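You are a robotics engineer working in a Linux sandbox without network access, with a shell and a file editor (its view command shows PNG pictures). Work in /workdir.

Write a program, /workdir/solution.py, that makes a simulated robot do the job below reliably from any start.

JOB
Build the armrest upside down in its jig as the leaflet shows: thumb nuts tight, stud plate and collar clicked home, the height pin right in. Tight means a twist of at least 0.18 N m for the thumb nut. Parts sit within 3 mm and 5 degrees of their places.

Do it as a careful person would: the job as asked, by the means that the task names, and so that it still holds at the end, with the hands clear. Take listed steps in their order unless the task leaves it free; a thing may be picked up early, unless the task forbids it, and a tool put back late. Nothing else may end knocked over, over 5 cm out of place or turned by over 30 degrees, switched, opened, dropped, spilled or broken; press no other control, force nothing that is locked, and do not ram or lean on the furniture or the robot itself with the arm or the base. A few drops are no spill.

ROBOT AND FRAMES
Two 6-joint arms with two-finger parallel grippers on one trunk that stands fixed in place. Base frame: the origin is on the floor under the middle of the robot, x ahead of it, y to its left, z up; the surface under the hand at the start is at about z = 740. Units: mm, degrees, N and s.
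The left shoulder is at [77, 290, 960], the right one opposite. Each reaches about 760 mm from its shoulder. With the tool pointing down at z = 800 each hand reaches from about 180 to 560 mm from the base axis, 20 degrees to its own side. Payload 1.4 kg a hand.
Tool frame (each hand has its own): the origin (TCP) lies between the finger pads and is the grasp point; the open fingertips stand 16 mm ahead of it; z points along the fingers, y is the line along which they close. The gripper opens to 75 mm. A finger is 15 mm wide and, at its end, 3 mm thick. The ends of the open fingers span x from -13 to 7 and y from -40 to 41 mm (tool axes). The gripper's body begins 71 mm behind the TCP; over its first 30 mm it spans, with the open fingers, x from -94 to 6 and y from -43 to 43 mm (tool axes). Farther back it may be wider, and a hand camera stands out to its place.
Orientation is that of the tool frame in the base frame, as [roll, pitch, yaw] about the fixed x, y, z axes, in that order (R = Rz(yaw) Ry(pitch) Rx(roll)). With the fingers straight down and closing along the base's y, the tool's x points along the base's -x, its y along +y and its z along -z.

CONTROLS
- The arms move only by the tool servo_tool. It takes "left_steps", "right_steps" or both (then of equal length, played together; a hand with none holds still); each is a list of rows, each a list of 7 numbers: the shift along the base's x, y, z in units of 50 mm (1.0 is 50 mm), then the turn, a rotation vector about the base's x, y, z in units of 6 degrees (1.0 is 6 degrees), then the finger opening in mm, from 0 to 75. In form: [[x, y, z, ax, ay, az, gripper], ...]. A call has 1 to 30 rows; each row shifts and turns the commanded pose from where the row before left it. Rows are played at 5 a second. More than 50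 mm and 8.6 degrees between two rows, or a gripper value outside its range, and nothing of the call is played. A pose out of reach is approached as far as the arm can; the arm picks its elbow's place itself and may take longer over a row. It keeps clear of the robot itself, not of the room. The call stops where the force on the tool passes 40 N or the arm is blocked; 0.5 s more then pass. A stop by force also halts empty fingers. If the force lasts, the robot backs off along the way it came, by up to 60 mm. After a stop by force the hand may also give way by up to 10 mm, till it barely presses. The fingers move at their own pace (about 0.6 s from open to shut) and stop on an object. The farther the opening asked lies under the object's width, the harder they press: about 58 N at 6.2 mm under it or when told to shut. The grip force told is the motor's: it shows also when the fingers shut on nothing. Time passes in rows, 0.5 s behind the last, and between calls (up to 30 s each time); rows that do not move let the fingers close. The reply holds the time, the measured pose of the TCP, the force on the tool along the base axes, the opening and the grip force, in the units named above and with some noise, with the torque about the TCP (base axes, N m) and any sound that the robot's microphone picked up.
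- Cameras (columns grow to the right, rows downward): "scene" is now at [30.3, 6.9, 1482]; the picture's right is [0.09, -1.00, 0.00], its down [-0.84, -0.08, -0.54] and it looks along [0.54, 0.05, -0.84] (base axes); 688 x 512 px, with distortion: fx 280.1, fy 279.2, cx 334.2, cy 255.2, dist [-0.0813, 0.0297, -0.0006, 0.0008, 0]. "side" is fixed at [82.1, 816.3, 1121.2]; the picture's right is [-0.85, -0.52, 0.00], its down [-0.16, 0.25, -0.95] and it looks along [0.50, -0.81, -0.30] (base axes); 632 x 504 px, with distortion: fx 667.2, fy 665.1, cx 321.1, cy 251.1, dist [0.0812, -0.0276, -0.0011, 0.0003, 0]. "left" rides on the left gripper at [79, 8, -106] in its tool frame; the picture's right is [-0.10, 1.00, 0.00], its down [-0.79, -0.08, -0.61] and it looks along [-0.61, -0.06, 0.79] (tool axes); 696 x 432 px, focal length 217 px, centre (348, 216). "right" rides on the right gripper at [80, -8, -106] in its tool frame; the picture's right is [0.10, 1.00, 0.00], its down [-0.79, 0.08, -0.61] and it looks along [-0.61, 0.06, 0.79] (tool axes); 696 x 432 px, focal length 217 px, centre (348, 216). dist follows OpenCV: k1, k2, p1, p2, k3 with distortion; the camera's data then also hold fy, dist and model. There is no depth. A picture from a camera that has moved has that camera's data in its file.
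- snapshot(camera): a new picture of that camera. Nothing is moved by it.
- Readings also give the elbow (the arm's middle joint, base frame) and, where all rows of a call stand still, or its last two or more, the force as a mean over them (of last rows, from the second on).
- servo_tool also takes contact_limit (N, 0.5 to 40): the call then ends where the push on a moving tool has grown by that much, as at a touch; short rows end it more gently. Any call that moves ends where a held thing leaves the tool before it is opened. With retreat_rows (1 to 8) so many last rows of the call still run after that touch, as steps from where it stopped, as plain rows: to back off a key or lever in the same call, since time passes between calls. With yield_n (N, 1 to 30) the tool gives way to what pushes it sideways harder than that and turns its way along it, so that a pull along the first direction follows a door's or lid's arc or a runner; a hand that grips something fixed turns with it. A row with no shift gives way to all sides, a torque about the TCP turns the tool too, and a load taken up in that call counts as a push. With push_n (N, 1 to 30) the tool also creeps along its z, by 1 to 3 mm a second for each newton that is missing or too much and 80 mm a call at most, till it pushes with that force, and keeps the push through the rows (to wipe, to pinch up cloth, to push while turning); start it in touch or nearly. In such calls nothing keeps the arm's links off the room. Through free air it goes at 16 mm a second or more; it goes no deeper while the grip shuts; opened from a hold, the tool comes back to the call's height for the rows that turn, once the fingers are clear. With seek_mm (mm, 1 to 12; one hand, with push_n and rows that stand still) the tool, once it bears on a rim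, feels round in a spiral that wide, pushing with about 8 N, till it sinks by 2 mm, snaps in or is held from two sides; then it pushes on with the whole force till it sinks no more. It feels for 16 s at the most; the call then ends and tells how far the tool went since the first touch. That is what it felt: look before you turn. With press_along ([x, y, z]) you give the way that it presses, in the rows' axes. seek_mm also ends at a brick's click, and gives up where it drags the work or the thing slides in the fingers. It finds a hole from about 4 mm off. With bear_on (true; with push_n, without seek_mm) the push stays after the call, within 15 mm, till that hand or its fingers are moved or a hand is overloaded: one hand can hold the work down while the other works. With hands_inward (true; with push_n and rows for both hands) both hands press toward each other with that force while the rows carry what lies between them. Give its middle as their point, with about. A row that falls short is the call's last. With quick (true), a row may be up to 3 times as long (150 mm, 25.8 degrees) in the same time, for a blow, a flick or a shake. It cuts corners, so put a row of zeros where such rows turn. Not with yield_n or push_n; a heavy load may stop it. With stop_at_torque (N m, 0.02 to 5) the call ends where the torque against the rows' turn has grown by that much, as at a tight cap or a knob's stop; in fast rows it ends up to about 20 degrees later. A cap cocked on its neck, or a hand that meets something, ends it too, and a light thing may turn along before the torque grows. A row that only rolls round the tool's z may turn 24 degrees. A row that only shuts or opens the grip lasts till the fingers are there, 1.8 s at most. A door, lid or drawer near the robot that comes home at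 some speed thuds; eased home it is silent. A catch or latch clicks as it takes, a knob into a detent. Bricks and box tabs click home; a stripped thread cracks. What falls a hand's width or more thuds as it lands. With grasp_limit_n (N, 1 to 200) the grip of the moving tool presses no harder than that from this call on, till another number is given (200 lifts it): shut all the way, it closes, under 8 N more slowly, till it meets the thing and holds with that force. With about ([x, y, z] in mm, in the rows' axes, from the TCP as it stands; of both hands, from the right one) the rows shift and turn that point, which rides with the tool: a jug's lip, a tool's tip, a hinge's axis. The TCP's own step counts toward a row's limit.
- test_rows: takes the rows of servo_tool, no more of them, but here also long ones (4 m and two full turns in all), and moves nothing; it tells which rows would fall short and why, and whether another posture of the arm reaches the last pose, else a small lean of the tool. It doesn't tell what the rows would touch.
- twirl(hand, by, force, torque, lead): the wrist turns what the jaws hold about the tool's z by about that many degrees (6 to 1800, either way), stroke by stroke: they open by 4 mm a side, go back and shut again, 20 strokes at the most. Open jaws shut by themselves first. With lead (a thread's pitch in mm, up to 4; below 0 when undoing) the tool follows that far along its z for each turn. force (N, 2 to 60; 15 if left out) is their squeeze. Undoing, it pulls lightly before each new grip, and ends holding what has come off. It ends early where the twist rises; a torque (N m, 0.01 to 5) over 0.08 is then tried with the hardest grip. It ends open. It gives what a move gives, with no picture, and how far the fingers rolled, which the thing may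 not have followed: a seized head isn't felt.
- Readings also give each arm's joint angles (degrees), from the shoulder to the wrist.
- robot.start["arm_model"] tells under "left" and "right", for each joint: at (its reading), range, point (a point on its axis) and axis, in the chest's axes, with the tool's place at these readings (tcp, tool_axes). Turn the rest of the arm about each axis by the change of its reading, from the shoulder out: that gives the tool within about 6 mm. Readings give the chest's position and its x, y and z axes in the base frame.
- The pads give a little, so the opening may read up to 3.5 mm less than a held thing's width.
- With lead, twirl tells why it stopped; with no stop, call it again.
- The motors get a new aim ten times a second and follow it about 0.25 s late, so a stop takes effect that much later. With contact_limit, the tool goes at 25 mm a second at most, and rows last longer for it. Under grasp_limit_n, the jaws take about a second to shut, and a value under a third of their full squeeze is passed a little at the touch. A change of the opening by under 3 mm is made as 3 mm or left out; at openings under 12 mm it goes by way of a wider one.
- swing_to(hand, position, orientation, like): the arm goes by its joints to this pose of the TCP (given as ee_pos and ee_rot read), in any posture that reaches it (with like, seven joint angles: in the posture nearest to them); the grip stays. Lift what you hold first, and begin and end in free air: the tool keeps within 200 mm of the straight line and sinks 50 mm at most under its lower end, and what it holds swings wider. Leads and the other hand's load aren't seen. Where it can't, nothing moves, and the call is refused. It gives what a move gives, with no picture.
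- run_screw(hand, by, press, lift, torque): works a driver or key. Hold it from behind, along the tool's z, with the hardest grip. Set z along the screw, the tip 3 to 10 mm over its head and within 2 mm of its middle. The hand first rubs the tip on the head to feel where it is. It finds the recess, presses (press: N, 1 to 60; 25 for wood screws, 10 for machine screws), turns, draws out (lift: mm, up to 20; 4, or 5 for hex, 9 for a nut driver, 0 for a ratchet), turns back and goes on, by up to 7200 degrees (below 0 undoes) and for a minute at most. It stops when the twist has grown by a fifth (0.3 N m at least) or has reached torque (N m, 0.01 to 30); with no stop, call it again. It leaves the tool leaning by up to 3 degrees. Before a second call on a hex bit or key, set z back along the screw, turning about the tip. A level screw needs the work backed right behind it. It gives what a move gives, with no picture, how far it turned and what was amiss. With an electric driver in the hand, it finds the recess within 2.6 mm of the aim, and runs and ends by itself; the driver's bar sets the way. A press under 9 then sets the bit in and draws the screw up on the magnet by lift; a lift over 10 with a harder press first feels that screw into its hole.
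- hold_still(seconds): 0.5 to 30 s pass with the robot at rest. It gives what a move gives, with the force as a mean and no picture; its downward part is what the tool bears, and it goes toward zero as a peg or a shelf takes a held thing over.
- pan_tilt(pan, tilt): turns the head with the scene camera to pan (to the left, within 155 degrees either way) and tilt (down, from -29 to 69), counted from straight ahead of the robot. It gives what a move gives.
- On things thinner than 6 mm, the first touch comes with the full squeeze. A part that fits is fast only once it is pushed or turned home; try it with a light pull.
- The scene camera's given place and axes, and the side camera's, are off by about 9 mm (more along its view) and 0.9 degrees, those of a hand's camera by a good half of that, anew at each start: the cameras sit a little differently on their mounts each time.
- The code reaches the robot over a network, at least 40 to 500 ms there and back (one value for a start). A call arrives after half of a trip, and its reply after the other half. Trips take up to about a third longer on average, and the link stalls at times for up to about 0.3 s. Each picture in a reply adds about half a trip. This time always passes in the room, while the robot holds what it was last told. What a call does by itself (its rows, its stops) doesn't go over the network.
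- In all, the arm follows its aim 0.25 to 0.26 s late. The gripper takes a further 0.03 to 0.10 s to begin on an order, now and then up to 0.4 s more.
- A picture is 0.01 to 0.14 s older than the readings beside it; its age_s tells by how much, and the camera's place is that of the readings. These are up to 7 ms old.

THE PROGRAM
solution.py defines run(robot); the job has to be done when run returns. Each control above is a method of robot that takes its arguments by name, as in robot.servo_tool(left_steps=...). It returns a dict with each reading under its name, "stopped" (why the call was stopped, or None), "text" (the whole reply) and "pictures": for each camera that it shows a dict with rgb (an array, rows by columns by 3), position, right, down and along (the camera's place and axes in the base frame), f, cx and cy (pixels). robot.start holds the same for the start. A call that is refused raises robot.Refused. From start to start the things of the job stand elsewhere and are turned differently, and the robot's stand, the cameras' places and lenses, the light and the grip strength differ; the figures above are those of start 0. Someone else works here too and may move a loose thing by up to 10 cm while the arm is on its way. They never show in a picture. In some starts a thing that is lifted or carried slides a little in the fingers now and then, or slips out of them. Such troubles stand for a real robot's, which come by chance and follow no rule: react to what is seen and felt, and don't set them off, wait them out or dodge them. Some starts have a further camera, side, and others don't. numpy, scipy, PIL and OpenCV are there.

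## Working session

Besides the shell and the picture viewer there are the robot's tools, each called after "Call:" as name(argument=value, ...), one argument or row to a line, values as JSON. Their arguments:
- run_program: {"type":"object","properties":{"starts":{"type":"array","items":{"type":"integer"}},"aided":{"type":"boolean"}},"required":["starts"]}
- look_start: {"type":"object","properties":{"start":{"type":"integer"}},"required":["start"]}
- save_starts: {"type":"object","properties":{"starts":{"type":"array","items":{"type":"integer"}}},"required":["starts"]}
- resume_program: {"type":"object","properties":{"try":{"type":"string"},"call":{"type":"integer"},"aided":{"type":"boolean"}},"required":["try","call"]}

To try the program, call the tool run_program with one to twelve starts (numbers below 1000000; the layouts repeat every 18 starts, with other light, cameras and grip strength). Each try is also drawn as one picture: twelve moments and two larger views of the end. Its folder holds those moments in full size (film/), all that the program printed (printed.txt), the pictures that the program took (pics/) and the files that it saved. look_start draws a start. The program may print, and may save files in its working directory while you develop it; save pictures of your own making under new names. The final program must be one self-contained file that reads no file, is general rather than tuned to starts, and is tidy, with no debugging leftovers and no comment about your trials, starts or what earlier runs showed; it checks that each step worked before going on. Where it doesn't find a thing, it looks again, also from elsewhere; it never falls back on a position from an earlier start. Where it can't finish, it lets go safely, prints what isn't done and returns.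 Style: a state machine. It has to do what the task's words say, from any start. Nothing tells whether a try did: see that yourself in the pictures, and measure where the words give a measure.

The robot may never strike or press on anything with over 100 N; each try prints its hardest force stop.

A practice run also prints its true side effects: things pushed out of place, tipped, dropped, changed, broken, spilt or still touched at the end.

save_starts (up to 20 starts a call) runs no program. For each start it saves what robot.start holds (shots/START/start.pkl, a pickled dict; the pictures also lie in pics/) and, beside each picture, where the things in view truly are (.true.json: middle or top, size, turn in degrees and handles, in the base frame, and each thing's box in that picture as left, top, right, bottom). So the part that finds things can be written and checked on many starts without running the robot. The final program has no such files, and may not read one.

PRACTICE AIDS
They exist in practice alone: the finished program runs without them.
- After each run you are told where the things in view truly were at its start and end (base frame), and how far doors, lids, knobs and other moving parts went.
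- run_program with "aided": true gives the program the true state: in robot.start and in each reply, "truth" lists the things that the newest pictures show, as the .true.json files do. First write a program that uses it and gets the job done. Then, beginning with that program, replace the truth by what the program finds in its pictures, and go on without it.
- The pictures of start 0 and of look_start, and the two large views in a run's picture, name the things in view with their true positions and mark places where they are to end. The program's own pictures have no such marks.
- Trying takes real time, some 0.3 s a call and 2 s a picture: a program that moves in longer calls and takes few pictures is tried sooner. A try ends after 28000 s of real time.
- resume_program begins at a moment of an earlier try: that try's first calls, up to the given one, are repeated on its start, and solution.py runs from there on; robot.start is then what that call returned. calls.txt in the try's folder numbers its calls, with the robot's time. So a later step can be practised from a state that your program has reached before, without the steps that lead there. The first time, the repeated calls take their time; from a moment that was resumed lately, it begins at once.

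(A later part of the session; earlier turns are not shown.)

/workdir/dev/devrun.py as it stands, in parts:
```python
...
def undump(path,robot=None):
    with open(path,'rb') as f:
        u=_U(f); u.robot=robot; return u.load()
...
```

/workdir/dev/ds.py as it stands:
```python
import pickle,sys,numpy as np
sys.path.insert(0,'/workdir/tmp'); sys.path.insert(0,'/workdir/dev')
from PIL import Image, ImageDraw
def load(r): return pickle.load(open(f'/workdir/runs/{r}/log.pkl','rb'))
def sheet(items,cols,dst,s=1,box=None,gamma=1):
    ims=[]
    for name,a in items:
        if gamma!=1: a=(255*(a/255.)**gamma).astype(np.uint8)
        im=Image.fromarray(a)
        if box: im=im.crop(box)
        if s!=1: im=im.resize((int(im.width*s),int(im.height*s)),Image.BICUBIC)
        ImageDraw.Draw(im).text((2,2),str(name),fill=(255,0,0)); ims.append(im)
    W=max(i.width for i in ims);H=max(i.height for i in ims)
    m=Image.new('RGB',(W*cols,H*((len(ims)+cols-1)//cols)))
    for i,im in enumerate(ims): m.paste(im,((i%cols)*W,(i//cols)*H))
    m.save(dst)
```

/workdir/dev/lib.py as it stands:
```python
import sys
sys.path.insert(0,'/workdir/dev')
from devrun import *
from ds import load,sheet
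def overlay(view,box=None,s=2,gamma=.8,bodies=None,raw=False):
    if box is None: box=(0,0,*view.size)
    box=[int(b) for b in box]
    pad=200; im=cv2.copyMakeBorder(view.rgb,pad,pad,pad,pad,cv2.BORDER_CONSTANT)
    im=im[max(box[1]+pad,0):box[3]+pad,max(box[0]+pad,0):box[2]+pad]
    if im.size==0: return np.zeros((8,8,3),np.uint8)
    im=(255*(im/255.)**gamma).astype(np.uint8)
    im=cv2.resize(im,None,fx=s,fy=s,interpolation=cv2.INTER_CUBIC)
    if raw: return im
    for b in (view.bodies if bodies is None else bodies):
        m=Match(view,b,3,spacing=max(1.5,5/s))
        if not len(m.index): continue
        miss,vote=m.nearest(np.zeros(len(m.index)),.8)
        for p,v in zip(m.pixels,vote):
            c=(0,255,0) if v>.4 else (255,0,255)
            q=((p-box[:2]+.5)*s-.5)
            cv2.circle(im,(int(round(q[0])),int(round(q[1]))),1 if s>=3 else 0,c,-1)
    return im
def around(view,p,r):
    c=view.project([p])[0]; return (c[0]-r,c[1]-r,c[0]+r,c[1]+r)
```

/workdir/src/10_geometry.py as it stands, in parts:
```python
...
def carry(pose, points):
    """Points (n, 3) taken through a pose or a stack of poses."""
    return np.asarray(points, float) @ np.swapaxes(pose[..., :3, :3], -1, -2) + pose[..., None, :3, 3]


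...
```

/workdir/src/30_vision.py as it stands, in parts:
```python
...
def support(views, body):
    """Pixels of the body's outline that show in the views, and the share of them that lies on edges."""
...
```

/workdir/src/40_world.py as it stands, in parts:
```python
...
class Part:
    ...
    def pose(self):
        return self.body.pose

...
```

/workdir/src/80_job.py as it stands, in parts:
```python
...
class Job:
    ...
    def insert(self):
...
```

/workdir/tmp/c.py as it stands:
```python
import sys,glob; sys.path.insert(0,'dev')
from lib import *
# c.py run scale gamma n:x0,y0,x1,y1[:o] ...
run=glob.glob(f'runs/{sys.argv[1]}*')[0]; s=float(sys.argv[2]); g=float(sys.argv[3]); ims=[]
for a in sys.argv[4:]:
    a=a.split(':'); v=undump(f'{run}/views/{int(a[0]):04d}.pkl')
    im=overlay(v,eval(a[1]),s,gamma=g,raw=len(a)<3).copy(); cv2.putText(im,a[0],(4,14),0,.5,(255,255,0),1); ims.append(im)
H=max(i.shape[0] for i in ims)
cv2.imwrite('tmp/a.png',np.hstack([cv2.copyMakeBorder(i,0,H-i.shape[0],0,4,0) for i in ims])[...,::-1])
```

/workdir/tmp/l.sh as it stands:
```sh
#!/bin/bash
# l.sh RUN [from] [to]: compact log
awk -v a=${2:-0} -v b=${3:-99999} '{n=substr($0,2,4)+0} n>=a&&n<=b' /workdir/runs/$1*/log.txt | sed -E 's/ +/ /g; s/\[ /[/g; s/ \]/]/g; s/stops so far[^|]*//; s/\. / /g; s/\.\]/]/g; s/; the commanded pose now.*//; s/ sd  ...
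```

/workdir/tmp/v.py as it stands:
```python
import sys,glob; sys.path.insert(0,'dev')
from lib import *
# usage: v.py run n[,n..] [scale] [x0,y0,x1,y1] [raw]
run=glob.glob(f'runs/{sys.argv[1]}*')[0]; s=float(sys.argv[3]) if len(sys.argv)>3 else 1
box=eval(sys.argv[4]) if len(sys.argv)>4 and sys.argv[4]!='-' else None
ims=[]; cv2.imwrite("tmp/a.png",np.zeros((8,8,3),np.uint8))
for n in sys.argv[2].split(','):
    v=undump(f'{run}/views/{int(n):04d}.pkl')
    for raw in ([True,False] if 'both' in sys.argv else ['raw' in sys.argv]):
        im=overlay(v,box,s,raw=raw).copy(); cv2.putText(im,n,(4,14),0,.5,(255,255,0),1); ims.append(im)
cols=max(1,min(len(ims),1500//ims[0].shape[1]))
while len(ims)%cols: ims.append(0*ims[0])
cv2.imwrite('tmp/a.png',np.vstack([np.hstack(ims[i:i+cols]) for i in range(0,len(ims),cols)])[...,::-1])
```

```bash
cd /workdir && tmp/l.sh 021_start12 456 500 | cut -c1-200 | grep -v "look "; python3 tmp/v.py 021_start12 468,470,472,474,477,482 2 200,130,500,330 both
```

```text
[456 894 145] confirm arm column 0.51 [0.91 0.41 -0.78 0.42 -0.1 -0.06] [([508.0, 50.0, 844.0], -89.0, 0)]
[456 894 145] == STATE choose arm column
[456 894 161] == STATE pick spacer
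[456 894 161] pick cost 6.475751664677441
[456 894 161] take spacer left open 40.0 way [-0.26 0.23 0.94] 40.0 grasp [-7.07 0 18.43 0 140 0] skew 0
[457 912 161] servo l 1 [0 0 0 0 0 0] g 40.0 -> [482.6 47.7 928.3] F [0.6 0.2 -0.7] T [-0.03 0.01 -0.01] gap 39.5 0.1 
[458 916 162] servo l 12 [-5.73 -210.5 -104.83 -3 -27.1 -36.9] g 40.0 -> [475.5 -163.9 825.7] F [-1.2 2.2 0.4] T [0.02 0.03 -0.03] gap 39.5 0.0 
[459 916 162] steer [-2.48 1.24 -1.84 -0.01 0.08 -0.55]
[460 918 162] servo l 2 [3.78 -6.14 -23.53 0.22 -0.33 -0.43] g 40.0 -> [478.8 -169.3 802.1] F [-0.5 0.4 0.2] T [0.01 0.05 -0.01] gap 39.5 0.1 
[461 918 162] support spacer 146 0.45
[461 918 162] steer [1.01 0.22 -0.54 0.09 -0.45 0.03]
[462 920 162] servo l 1 [5.18 -3.62 -12.98 0.34 0.31 0.17] g 40.0 -> [485.5 -175 789.9] F [-4.8 4.1 0.7] T [-0.07 0.01 0.01] gap 39.5 0.1 
[463 921 162] servo l 1 [-0.3 1.59 0.08 0.04 0.23 0.2] g 40.0 -> [485.1 -171.9 787] F [2.7 -3.9 -0.7] T [-0.01 0.02 0.01] gap 39.5 0.0 
[464 921 163] support spacer 138 0.46
[464 921 163] steer [3.93 1.1 2.41 -0.44 0.64 0.22]
[465 922 163] servo l 1 [0.86 -1.36 5.49 -0.86 -0.19 -0.09] g 40.0 -> [485.6 -171.7 790.2] F [1.8 -3.1 -1.4] T [0.02 0.01 0.01] gap 39.5 0.1 
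[466 922 163] support spacer 150 0.48
[466 922 163] steer [0.18 0.25 -0.22 -0.13 0.25 0.07]
[467 924 163] servo l 1 [0.92 -1.19 -4.19 -0.24 -0.06 -0.03] g 40.0 -> [486.6 -174.1 789.5] F [1.6 -3.3 -1.3] T [-0.01 0 0.05] gap 39.5 0.0 
[468 925 163] servo l 1 [0.22 0.5 -2.17 0.11 0.23 0.02] g 40.0 -> [486.8 -173.5 787.7] F [-1.2 0.8 0.8] T [0.04 0.02 0.01] gap 39.5 0.1 
[468 925 163] at [-0.94 0.13 -0.78 -0.11 -0.36 -0]
[469 926 163] servo l 1 [0 0 0 0 0 0] g 0.0 -> [487.8 -174.3 788.7] F [-2.7 3.2 1] T [-0.01 -0.03 0] gap 19.1 59.9 
[470 926 163] shares 0.26 0.38 [-0 -0.06 0.21 -0.09 -0 -0] [0.13 -0.76 1.35 4.34 -0.16 -0.01]
[470 926 163] hold [-3.87 0.11 -0.94 -0.01 -0.31 0.01] bias [0.13 -0.76 1.35 4.34 -0.16 -0.01]
[471 928 163] servo l 4 [0.46 0.18 21.27 -0.08 -0.07 0] g 0.0 -> [487.8 -173.1 805.7] F [-0.9 0.5 -1.7] T [-0.01 -0.05 -0.01] gap 19.1 60.2 
[472 928 163] shares 0.58 0.62 [0.02 -0.31 0.15 -1.13 -0 0] [0.07 -1.01 0.12 -2.5 -0.08 0.02]
[472 928 163] == STATE deliver spacer
[473 937 165] servo l 28 [20.54 285.88 61.61 4.44 -3.15 -16.25] g 0.0 -> [508 113.6 867.3] F [2.4 0 -1.2] T [0.02 0.04 0.05] gap 19.1 59.9 
[474 937 166] shares 0.55 0.59 [-0.03 0.16 -0.09 0.72 0.01 -0.01] [-0.07 0.44 -0.18 2.61 0.01 -0.04]
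[474 937 166] steer [0.19 0.06 -1.12 0.03 0.66 -0.56]
[474 937 166] == STATE insert spacer
[475 938 166] servo l 1 [0.06 -0.74 -10.58 -0.32 -0.62 -0.41] g 0.0 -> [507.9 113 860.5] F [0.1 -0.1 1.5] T [0.06 0.03 0.02] gap 19.1 60.5 
[476 939 166] servo l 1 [1.19 -0.38 -3.33 0.06 0.22 -0.13] g 0.0 -> [509.8 113 857.3] F [-1.7 0.2 -0.3] T [-0.01 0.01 0] gap 19.1 59.7 
[477 939 166] shares 0.53 0.57 [-0.04 0.18 -0.09 0.78 0.01 -0.01] [-0.11 0.18 -0.26 2.51 0.07 -0.05]
[477 939 166] steer [-0.31 1.1 0.52 -0.22 -0.12 0.07]
[478 941 166] servo l 1 [-1.01 -0.33 0.49 -0.02 0.15 -0.11] g 0.0 -> [509.1 111.8 856.9] F [1 -0.1 0.1] T [0.02 -0.02 0.01] gap 19.1 59.8 
[479 941 166] shares 0.53 0.56 [-0.04 0.15 -0.16 0.71 0.01 -0.01] [-0.08 -0.13 -0.39 2.23 -0.06 -0.05]
[479 941 166] steer [-0.05 0.82 0.38 -0.29 -0.1 -0.04]
[480 943 166] servo l 1 [-0.69 -0.18 0.16 -0.01 0.17 -0.19] g 0.0 -> [507.6 111.6 856.4] F [-1.9 0.6 -1.1] T [0.04 0.02 0] gap 19.1 60.3 
[481 944 166] servo l 1 [1.24 0.48 0.51 0.33 -0.13 0.16] g 0.0 -> [509 111.1 858] F [-1.4 0.2 -0.2] T [0.01 -0.02 -0.01] gap 19.1 59.8 
[482 944 167] shares 0.53 0.58 [-0.02 0.17 -0.1 0.79 0.01 -0] [-0.04 0.26 -0.24 2.65 -0.02 -0.03]
[482 944 167] steer [-1.37 0.29 -0.67 -0.01 -0.08 -0.19]
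[483 945 167] servo l 1 [-0.42 0.23 -1.2 0.11 -0.05 -0.11] g 0.0 -> [508.8 111.9 857.6] F [-1.6 -0.2 1.2] T [0.02 0.03 0.02] gap 19.1 59.5 
[484 945 167] shares 0.54 0.58 [-0.03 0.16 -0.1 0.78 0 -0.01] [-0.09 -0.19 -0.4 2.48 -0.05 -0.05]
[484 945 167] steer [-0.68 0.02 -0.56 -0.03 -0.02 -0.29]
[485 947 167] servo l 1 [-0.08 0.05 -0.68 0.08 -0.12 -0.18] g 0.0 -> [507.5 112.5 855.1] F [-2.5 1 0.3] T [-0.04 0.01 -0.03] gap 19.1 60.0 
[486 948 167] servo l 1 [1.33 -0.62 1.22 -0.04 -0.05 0.1] g 0.0 -> [511 110.9 858.2] F [-1.5 1 -0.4] T [0 0.01 0] gap 19.1 60.0 
[487 948 167] shares 0.56 0.59 [-0.05 0.19 -0.06 0.77 0.02 -0.01] [-0.11 0.99 0.01 2.94 0.11 -0.05]
[487 948 167] steer [-2.07 1.8 -0.11 -0.36 -0.29 0.11]
[488 950 167] servo l 6 [-2.47 0.25 -14.15 0.06 0.46 -0.18] g 0.0 -> [510.4 108.8 851.1] F [-1.4 3 11.9] T [0.08 0.16 0.01] gap 19.1 59.8 
[489 950 168] shares 0.51 0.55 [-0.04 0.14 0.01 0.55 0.02 -0.01] [-0.11 0.91 -0 3.01 0.21 -0.04]
[489 950 168] lack [-2.22 -2.97 16.83 -0.76 1.17 0] [([627.0, -181.0, 752.0], -68.0, 0), ([513.0, 110.0, 824.0], -36.0, 1)]
[490 968 168] servo l 5 [0 0 0 0 0 0] g 0.0 {'push_n': 8.0, 'seek_mm': 3} -> [511.1 112.8 850.6] F [-3.3 0 11] T [0 0.09 0.05] gap 19.1 60.0 the left tool went since the first touch: [0.2, 0.0, -0.3] 
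[491 968 168] shares 0.52 0.56 [-0.03 0.07 0.58 0.52 0.01 -0] [-0.03 1.74 0.82 3.32 0.06 -0]
[491 968 168] lack [-3.56 -3.98 16.83 -3.2 4.06 0] [([627.0, -181.0, 752.0], -68.0, 0), ([514.0, 109.0, 824.0], -39.0, 0)]
[492 970 168] servo l 5 [0 0 0 0 0 0] g 0.0 {'push_n': 1} -> [510.3 113.9 852.3] F [0.8 -1.9 3.6] T [-0.13 0 0] gap 19.1 60.2 
[493 971 168] servo l 1 [-1.28 -3.72 4.23 2.83 3.15 1.73] g 0.0 -> [506.6 115.8 851] F [-2.7 -0.3 0.8] T [-0.05 -0.05 -0.02] gap 19.1 59.7 
[494 972 168] servo l 1 [2.58 -5.88 6.82 -1.64 -1.29 -0.91] g 0.0 -> [505.3 113 852.9] F [1.6 -0.4 -0.5] T [-0.02 -0.07 0.01] gap 19.1 59.3 
[495 972 168] shares 0.61 0.64 [-0.03 -0.09 0.01 0.15 0.02 -0.01] [-0.28 -2.4 -0.5 0.01 0.5 -0.06]
[495 972 168] steer [5.64 -1.23 -0.17 -0.06 1.84 -0.56]
[496 974 168] servo l 1 [4.1 -1.03 5.15 -1.41 -1.38 -0.28] g 0.0 -> [505.3 114 854.9] F [3.2 -1.8 -0.8] T [0.04 0 0] gap 19.1 60.4 
[497 975 168] servo l 1 [4.62 -2.87 2.1 -0.39 -0.69 -0.23] g 0.0 -> [510 111.4 858.9] F [-1.8 0.2 0.3] T [-0.02 0.02 0.04] gap 19.1 60.2 
[498 975 168] shares 0.64 0.62 [-0.03 -0.08 0.69 0.09 0 -0] [-0.02 0.92 0.88 1.18 -0.1 -0.02]
[498 975 168] SLIP 1.0768033349015
[498 975 168] steer [-2.76 0.14 -1.69 0.21 -0.09 -0.19]
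[499 976 168] servo l 1 [-0.72 0.65 -3.19 0.28 -0.22 0.01] g 0.0 -> [509.1 111.1 856.1] F [0.4 0.2 0.8] T [0.02 0.01 0] gap 19.1 60.0 
[500 977 168] servo l 1 [0.63 0.22 -0.21 0.27 0.06 0.07] g 0.0 -> [511 110.5 857.6] F [-2.8 0.1 0.5] T [-0.01 -0.02 -0.02] gap 19.1 59.8 Traceback (most recent call last):
  File "/workdir/tmp/v.py", line 8, in <module>
    v=undump(f'{run}/views/{int(n):04d}.pkl')
  File "/workdir/dev/devrun.py", line 29, in undump
    with open(path,'rb') as f:
         ~~~~^^^^^^^^^^^
FileNotFoundError: [Errno 2] No such file or directory: 'runs/021_start12/views/0468.pkl'
```

View /workdir/tmp/a.png

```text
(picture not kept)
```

```bash
cd /workdir && python3 tmp/v.py 021_start12 461,466,470,472,487 3 290,150,410,270 both
```

```text
(no output)
```

View /workdir/tmp/a.png

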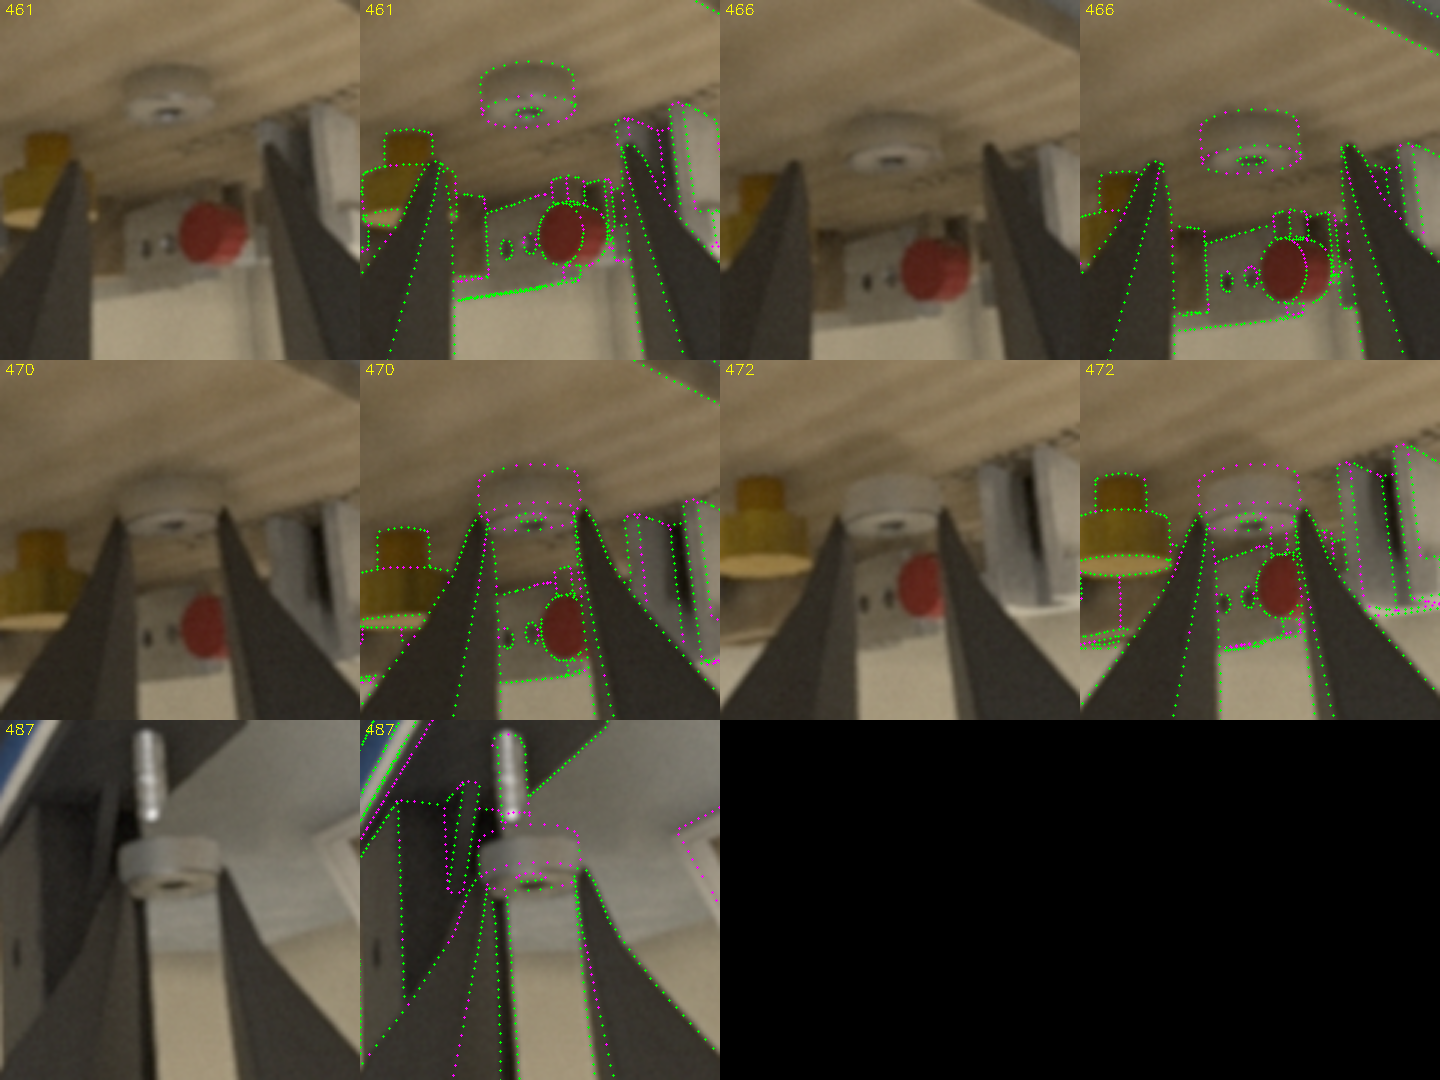

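```bash
cd /workdir && python3 - <<'E'
import json,glob,collections
d=collections.defaultdict(lambda:collections.defaultdict(list))
for s in range(20):
    for f in glob.glob(f'shots/{s}/pics/*.true.json'):
        j=json.load(open(f)); j=j if isinstance(j,list) else j.get('things',j)
        for t in j:
            if s not in d[t['name']][str(t.get('size'))]: d[t['name']][str(t.get('size'))].append(s)
for k,v in d.items():
    if len(v)<5: print(k,dict(v))
    else: print(k,len(v),list(v.items())[:4])
E
grep -h "at \[" -A1 runs/021_start13/log.txt runs/021_start12/log.txt | grep "g 0.0" | cut -c1-200; grep -h "take\|\] hold" runs/021_start13/log.txt | cut -c1-200
```

```text
arm pad {'[220.0, 58.0, 26.0]': [0, 1, 2, 3, 4, 5, 6, 7, 8, 9, 10, 11, 12, 13, 14, 15, 16, 17, 18, 19]}
glide strip {'[170.0, 36.0, 8.0]': [0, 1, 2, 3, 4, 5, 6, 7, 8, 9, 10, 11, 12, 13, 14, 15, 16, 17, 18, 19]}
arm column {'[170.0, 36.0, 96.0]': [0, 1, 2, 3, 4, 5, 6, 7, 8, 9, 10, 11, 12, 13, 14, 15, 16, 17, 18, 19]}
spacer {'[22.0, 22.0, 8.0]': [0, 1, 2, 3, 4, 5, 6, 7, 8, 9, 10, 11, 12, 13, 14, 15, 16, 17, 18, 19]}
slide liner {'[28.0, 30.0, 40.0]': [0, 1, 2, 3, 4, 5, 6, 7, 8, 9, 10, 11, 12, 13, 14, 15, 16, 17, 18, 19]}
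seat bracket {'[38.0, 91.0, 135.0]': [0, 1, 2, 3, 4, 5, 6, 7, 8, 9, 10, 11, 12, 13, 14, 15, 16, 17, 18, 19]}
height pin {'[24.0, 24.0, 48.0]': [0, 1, 2, 3, 4, 5, 6, 7, 8, 9, 10, 11, 12, 13, 14, 15, 16, 17, 18, 19]}
stud plate {'[178.0, 38.0, 48.0]': [0, 1, 2, 3, 4, 5, 6, 7, 8, 9, 10, 11, 12, 13, 14, 15, 16, 17, 18, 19]}
thumb nut {'[26.0, 25.0, 24.0]': [0, 1, 2, 3, 4, 5, 6, 7, 8, 9, 10, 11, 12, 13, 14, 15, 16, 17, 18, 19]}
column collar {'[64.0, 38.0, 22.0]': [0, 1, 2, 3, 4, 5, 6, 7, 8, 9, 10, 11, 12, 13, 14, 15, 16, 17, 18, 19]}
lever paddle {'[14.0, 34.0, 52.0]': [5, 8, 13, 18]}
height lever {'[18.0, 22.0, 172.0]': [5, 8, 13, 15, 18]}
spring guide {'[36.0, 34.0, 16.0]': [5, 8, 13, 15, 18]}
pin cap {'[18.0, 18.0, 16.0]': [15]}
leaflet {'[420.0, 193.0, 265.0]': [17]}
[  71    153    53]     servo l 1 [0. 0. 0. 0. 0. 0.] g 0.0  -> [606.1  23.2 768.9] F [0.6 1.2 0.3] T [-0.06 -0.01  0.03] gap 57.0 52.9 
[ 102    192    59]     servo l 1 [0. 0. 0. 0. 0. 0.] g 0.0  -> [426.4 290.4 772.8] F [1.2 1.2 2.8] T [-0.14  0.1  -0.02] gap 37.0 53.0 
[ 142    243    66]     servo l 1 [0. 0. 0. 0. 0. 0.] g 0.0  -> [605.6 279.1 769.8] F [-4.2  0.2  0.8] T [ 0.04  0.   -0.01] gap 35.9 52.9 
[ 170    284    70]     servo l 1 [0. 0. 0. 0. 0. 0.] g 0.0  -> [512.4 270.5 801.4] F [-1.2  0.1  0.1] T [0.02 0.02 0.01] gap 55.8 53.3 
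[ 207    336    79]     servo r 1 [0. 0. 0. 0. 0. 0.] g 0.0  -> [ 529.7 -270.2  766.6] F [-1.1  0.3  0.3] T [-0.02  0.01 -0.01] gap 20.7 53.0 
[ 235    376    86]     servo r 1 [0. 0. 0. 0. 0. 0.] g 0.0  -> [ 485.4 -226.4  764.3] F [-0.1 -0.8  1.2] T [ 0.04  0.   -0.03] gap 20.7 52.7 
[ 274    424    93]     servo r 1 [0. 0. 0. 0. 0. 0.] g 0.0  -> [ 409.5 -373.3  771.4] F [-1.   0.4  0.1] T [-0.03 -0.02 -0.02] gap 25.5 53.4 
[  86    199    56]     servo l 1 [0. 0. 0. 0. 0. 0.] g 0.0  -> [321.5  29.6 771.4] F [ 0.  -0.1  2.2] T [ 0.03  0.1  -0.03] gap 54.8 59.7 
[ 116    250    65]     servo l 1 [0. 0. 0. 0. 0. 0.] g 0.0  -> [331.5  22.9 772.2] F [-2.4  1.9  1.6] T [ 0.   -0.28  0.02] gap 54.8 59.7 
[ 145    294    71]     servo l 1 [0. 0. 0. 0. 0. 0.] g 0.0  -> [444.8 330.4 774.3] F [0.5 0.3 0.2] T [-0.02  0.02  0.04] gap 37.4 60.1 
[ 210    406    81]     servo l 1 [0. 0. 0. 0. 0. 0.] g 0.0  -> [615.5 334.2 775.7] F [-4.5  0.2  0. ] T [ 0.03 -0.03  0.  ] gap 35.5 60.8 stops so far: 1, the hardest at 40 N
[ 397    811   136]     servo l 1 [0. 0. 0. 0. 0. 0.] g 0.0  -> [517.   74.1 836.7] F [ 1.7 -0.2  3. ] T [ 0.22  0.06 -0.02] gap 35.3 59.7 stops so far: 1, the hardest at 40 N
[ 433    860   141]     servo l 1 [0. 0. 0. 0. 0. 0.] g 0.0  -> [524.6 331.3 808.9] F [1.3 1.2 2.4] T [-0.2   0.11 -0.01] gap 55.4 60.1 stops so far: 1, the hardest at 40 N
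[ 469    926   163]     servo l 1 [0. 0. 0. 0. 0. 0.] g 0.0  -> [ 487.8 -174.3  788.7] F [-2.7  3.2  1. ] T [-0.01 -0.03  0.  ] gap 19.1 59.9 stops so far: 1, the hardest at 40 N
[ 636   1316   229]     servo r 1 [0. 0. 0. 0. 0. 0.] g 0.0  -> [ 626.4 -176.4  766.9] F [2.9 1.8 1.3] T [0.04 0.03 0.05] gap 19.3 59.9 stops so far: 1, the hardest at 40 N
[  54    134    51] take arm pad left open 75.0 way [-0.1   0.36  0.93] 40.0 grasp [ 31.58   1.31  27.74 160.25   3.18 -64.8 ] skew 7.419632962646723
[  72    153    53] hold [ 2.05  1.3   2.98 -0.31 -0.32  0.53] bias [ 0.27  0.07  0.12  0.06 -0.04  0.05]
[  93    178    57] take stud plate left open 56.0 way [-0.    0.17  0.98] 40.0 grasp [ 18.76   0.    26.34 177.27   0.   -31.26] skew 0
[ 103    192    59] hold [ 0.28  0.11  0.48 -0.13  0.2  -0.24] bias [-0.09 -0.02 -0.22 -0.11 -0.    0.  ]
[ 132    229    66] take glide strip left open 44.0 way [-0.12 -0.19  0.97] 40.0 grasp [  5.52   1.27  14.57 170.87   1.5  -30.44] skew 6.513190606570694
[ 143    243    67] hold [-1.02 -0.11  1.82 -0.69 -0.15  0.45] bias [-0.   -0.01 -0.01  0.01 -0.    0.01]
[ 160    269    69] take arm column left open 73.4 way [-0.5  -0.06  0.87] 65.0 grasp [ -0.     5.5   54.53 110.4  110.4  -29.58] skew 0.0
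[ 171    284    70] hold [-1.59 -0.06  1.14 -0.3  -0.31  0.04] bias [ 0.01  0.05  0.1  -0.16 -0.03  0.03]
[ 198    325    78] take spacer right open 40.0 way [-0.34 -0.04  0.94] 40.0 grasp [  7.07   0.    18.43 169.14   0.   -61.56] skew 0
[ 208    336    80] hold [ 0.12 -0.11  0.55 -0.   -0.33  0.  ] bias [-0.03  0.03  0.13  0.03  0.05 -0.  ]
[ 225    359    85] take spacer right open 40.0 way [0. 0. 1.] 40.0 grasp [ -0.   0.  18.   0. 180.   0.] skew 0
[ 236    376    87] hold [-0.09 -0.31  1.16 -0.02  0.06 -0.  ] bias [-1.14  0.64 -1.56  1.72  2.81 -0.  ]
[ 261    407    92] take thumb nut right open 44.0 way [-0.34  0.04  0.94] 40.0 grasp [ -7.07   0.    23.43   0.   140.     0.  ] skew 0
[ 275    424    94] hold [-0.05  0.3   0.44  0.15 -0.24 -0.12] bias [ 0.01 -0.04  0.13 -0.33 -0.19  0.  ]
```

```bash
cd /workdir && cat > tmp/q.py <<'E'
import sys,glob,json; sys.path.insert(0,'dev')
from lib import *
run='runs/021_start12'
for n in (456,459,461,464,466,470,472):
    v=undump(f'{run}/views/{n:04d}.pkl')
    print(n,'cam',v.pose[:3,3],'tool',v.chain[0].pose[:3,3],'q',round(v.quality,2))
    for b in v.bodies:
        if b.shape in (SPACER.shape,NUT.shape,PIN.shape): print('    ',[k.name for k in KINDS if k.shape is b.shape][0],carry(b.pose,[b.shape.centre])[0],np.round(support([v],b),2))
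    print('    bench',np.round(support([v],v.bodies[0]),2))
E
python3 tmp/q.py; python3 - <<'E'
import json,glob
seen=set()
for f in glob.glob('/workdir/shots/12/pics/*.true.json'):
    j=json.load(open(f))
    for t in j:
        k=(t['name'],tuple(t['centre']))
        if k not in seen: seen.add(k); print(t['name'],t['centre'],t['yaw'],t['tilt'])
E
python3 tmp/v.py 021_start12 459,466 1
```

```text
456 cam [-140.18   19.65  245.18] tool [-25.94   8.32 178.1 ] q 0.57
     spacer [ -14.11 -211.68   12.  ] [125.61   0.68]
     spacer [ 118.97 -230.47   12.  ] [72.   0.7]
     thumb nut [ -95.02 -375.2    20.  ] [0. 0.]
     thumb nut [ -13.33 -262.55   20.  ] [162.     0.79]
     height pin [  85.78 -274.31   30.26] [120.     0.65]
    bench [3191.08    0.65]
459 cam [-122.14 -105.86   92.1 ] tool [ -28.69 -197.06   67.04] q 0.62
     spacer [ -14.55 -211.38   12.  ] [145.53   0.58]
     spacer [ 118.97 -230.47   12.  ] [54.    0.55]
     thumb nut [ -95.02 -375.2    20.  ] [171.     0.78]
     thumb nut [ -13.33 -262.55   20.  ] [153.     0.77]
     height pin [  85.78 -274.31   30.26] [105.     0.65]
    bench [1988.03    0.65]
461 cam [-117.96 -109.64   67.03] tool [ -25.05 -201.71   43.16] q 0.56
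     spacer [ -14.54 -211.49   11.99] [146.37   0.45]
     spacer [ 118.97 -230.47   12.  ] [48.    0.61]
     thumb nut [ -95.02 -375.2    20.  ] [174.    0.8]
     thumb nut [ -13.33 -262.55   20.  ] [114.     0.66]
     height pin [  85.78 -274.31   30.26] [102.     0.65]
    bench [1972.1     0.58]
464 cam [-114.12 -112.81   52.11] tool [ -21.13 -204.07   25.59] q 0.53
     spacer [ -14.46 -211.55   12.  ] [137.58   0.46]
     spacer [ 118.97 -230.47   12.  ] [48.    0.58]
     thumb nut [ -95.02 -375.2    20.  ] [177.     0.74]
     thumb nut [ -13.33 -262.55   20.  ] [36.    0.74]
     height pin [  85.78 -274.31   30.26] [105.     0.66]
    bench [1943.44    0.54]
466 cam [-113.75 -114.     55.69] tool [ -20.86 -205.65   30.15] q 0.54
     spacer [ -14.4  -211.57   12.  ] [149.87   0.48]
     spacer [ 118.97 -230.47   12.  ] [48.    0.53]
     thumb nut [ -95.02 -375.2    20.  ] [171.     0.78]
     thumb nut [ -13.33 -262.55   20.  ] [57.    0.69]
     height pin [  85.78 -274.31   30.26] [105.     0.66]
    bench [1939.91    0.54]
470 cam [-111.19 -116.81   53.85] tool [ -18.23 -208.75   29.64] q 0.53
     spacer [ -14.77 -211.94   12.01] [143.25   0.29]
     spacer [ 118.97 -230.47   12.  ] [39.    0.73]
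     thumb nut [ -95.02 -375.2    20.  ] [168.    0.7]
     thumb nut [ -13.33 -262.55   20.  ] [138.     0.67]
     height pin [  85.78 -274.31   30.26] [51.    0.74]
    bench [1937.51    0.54]
472 cam [-111.7  -115.62   69.23] tool [ -18.72 -207.53   45.04] q 0.59
     spacer [ 118.97 -230.47   12.  ] [48.    0.64]
     thumb nut [ -95.02 -375.2    20.  ] [159.     0.83]
     thumb nut [ -13.33 -262.55   20.  ] [168.     0.75]
     height pin [  85.78 -274.31   30.26] [54.    0.73]
     spacer [ -15.25 -210.73   27.41] [143.25   0.23]
    bench [1844.94    0.6 ]Traceback (most recent call last):
  File "<stdin>", line 6, in <module>
TypeError: string indices must be integers, not 'str'
```

View /workdir/tmp/a.png

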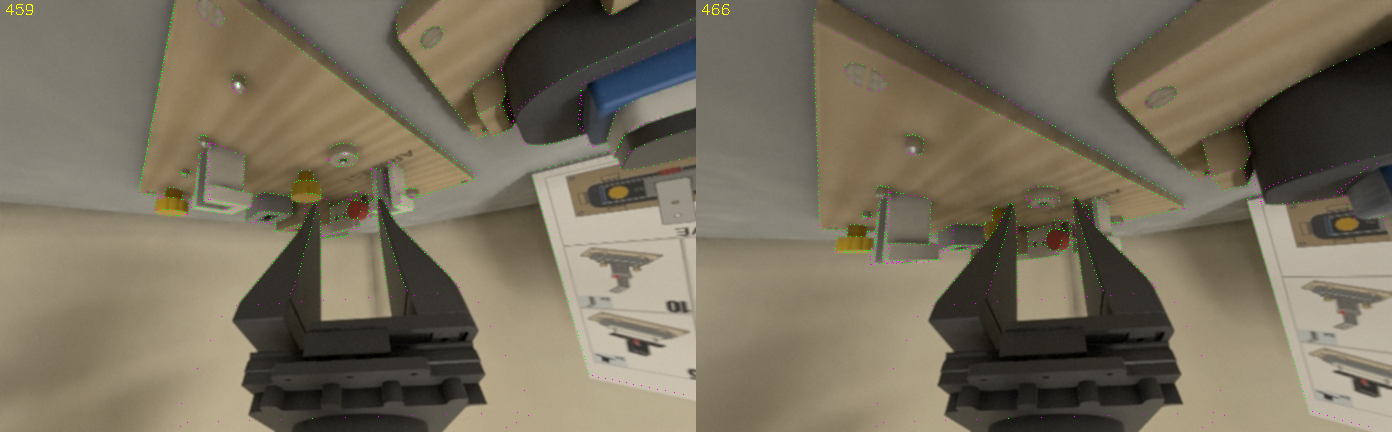

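```bash
cd /workdir && ls runs/021_start13/views | awk -F. '$1>205 && $1<262 {printf "%s ",$1}'; echo; ls runs/021_start12/views | awk -F. '$1>630 && $1<660 {printf "%s ",$1}'; python3 tmp/c.py 021_start12 7 0.8 487:315,175,380,230 487:315,175,380,230:o 472:315,175,380,230; cp tmp/a.png tmp/b.png; python3 tmp/c.py 021_start12 7 0.8 637:315,165,380,220 639:315,165,380,220 642:315,165,380,220; python3 -c "
import cv2,numpy as np
a=cv2.imread('tmp/a.png');b=cv2.imread('tmp/b.png');cv2.imwrite('tmp/a.png',np.vstack([b,a]))"
```

```text
0208 0210 0212 0215 0218 0220 0222 0225 0228 0230 0232 0236 0238 0240 0243 0246 0249 0252 0254 0256 0259 0261 
0633 0637 0639 0642 0645 0648 0651 0654 0657 0659 
```

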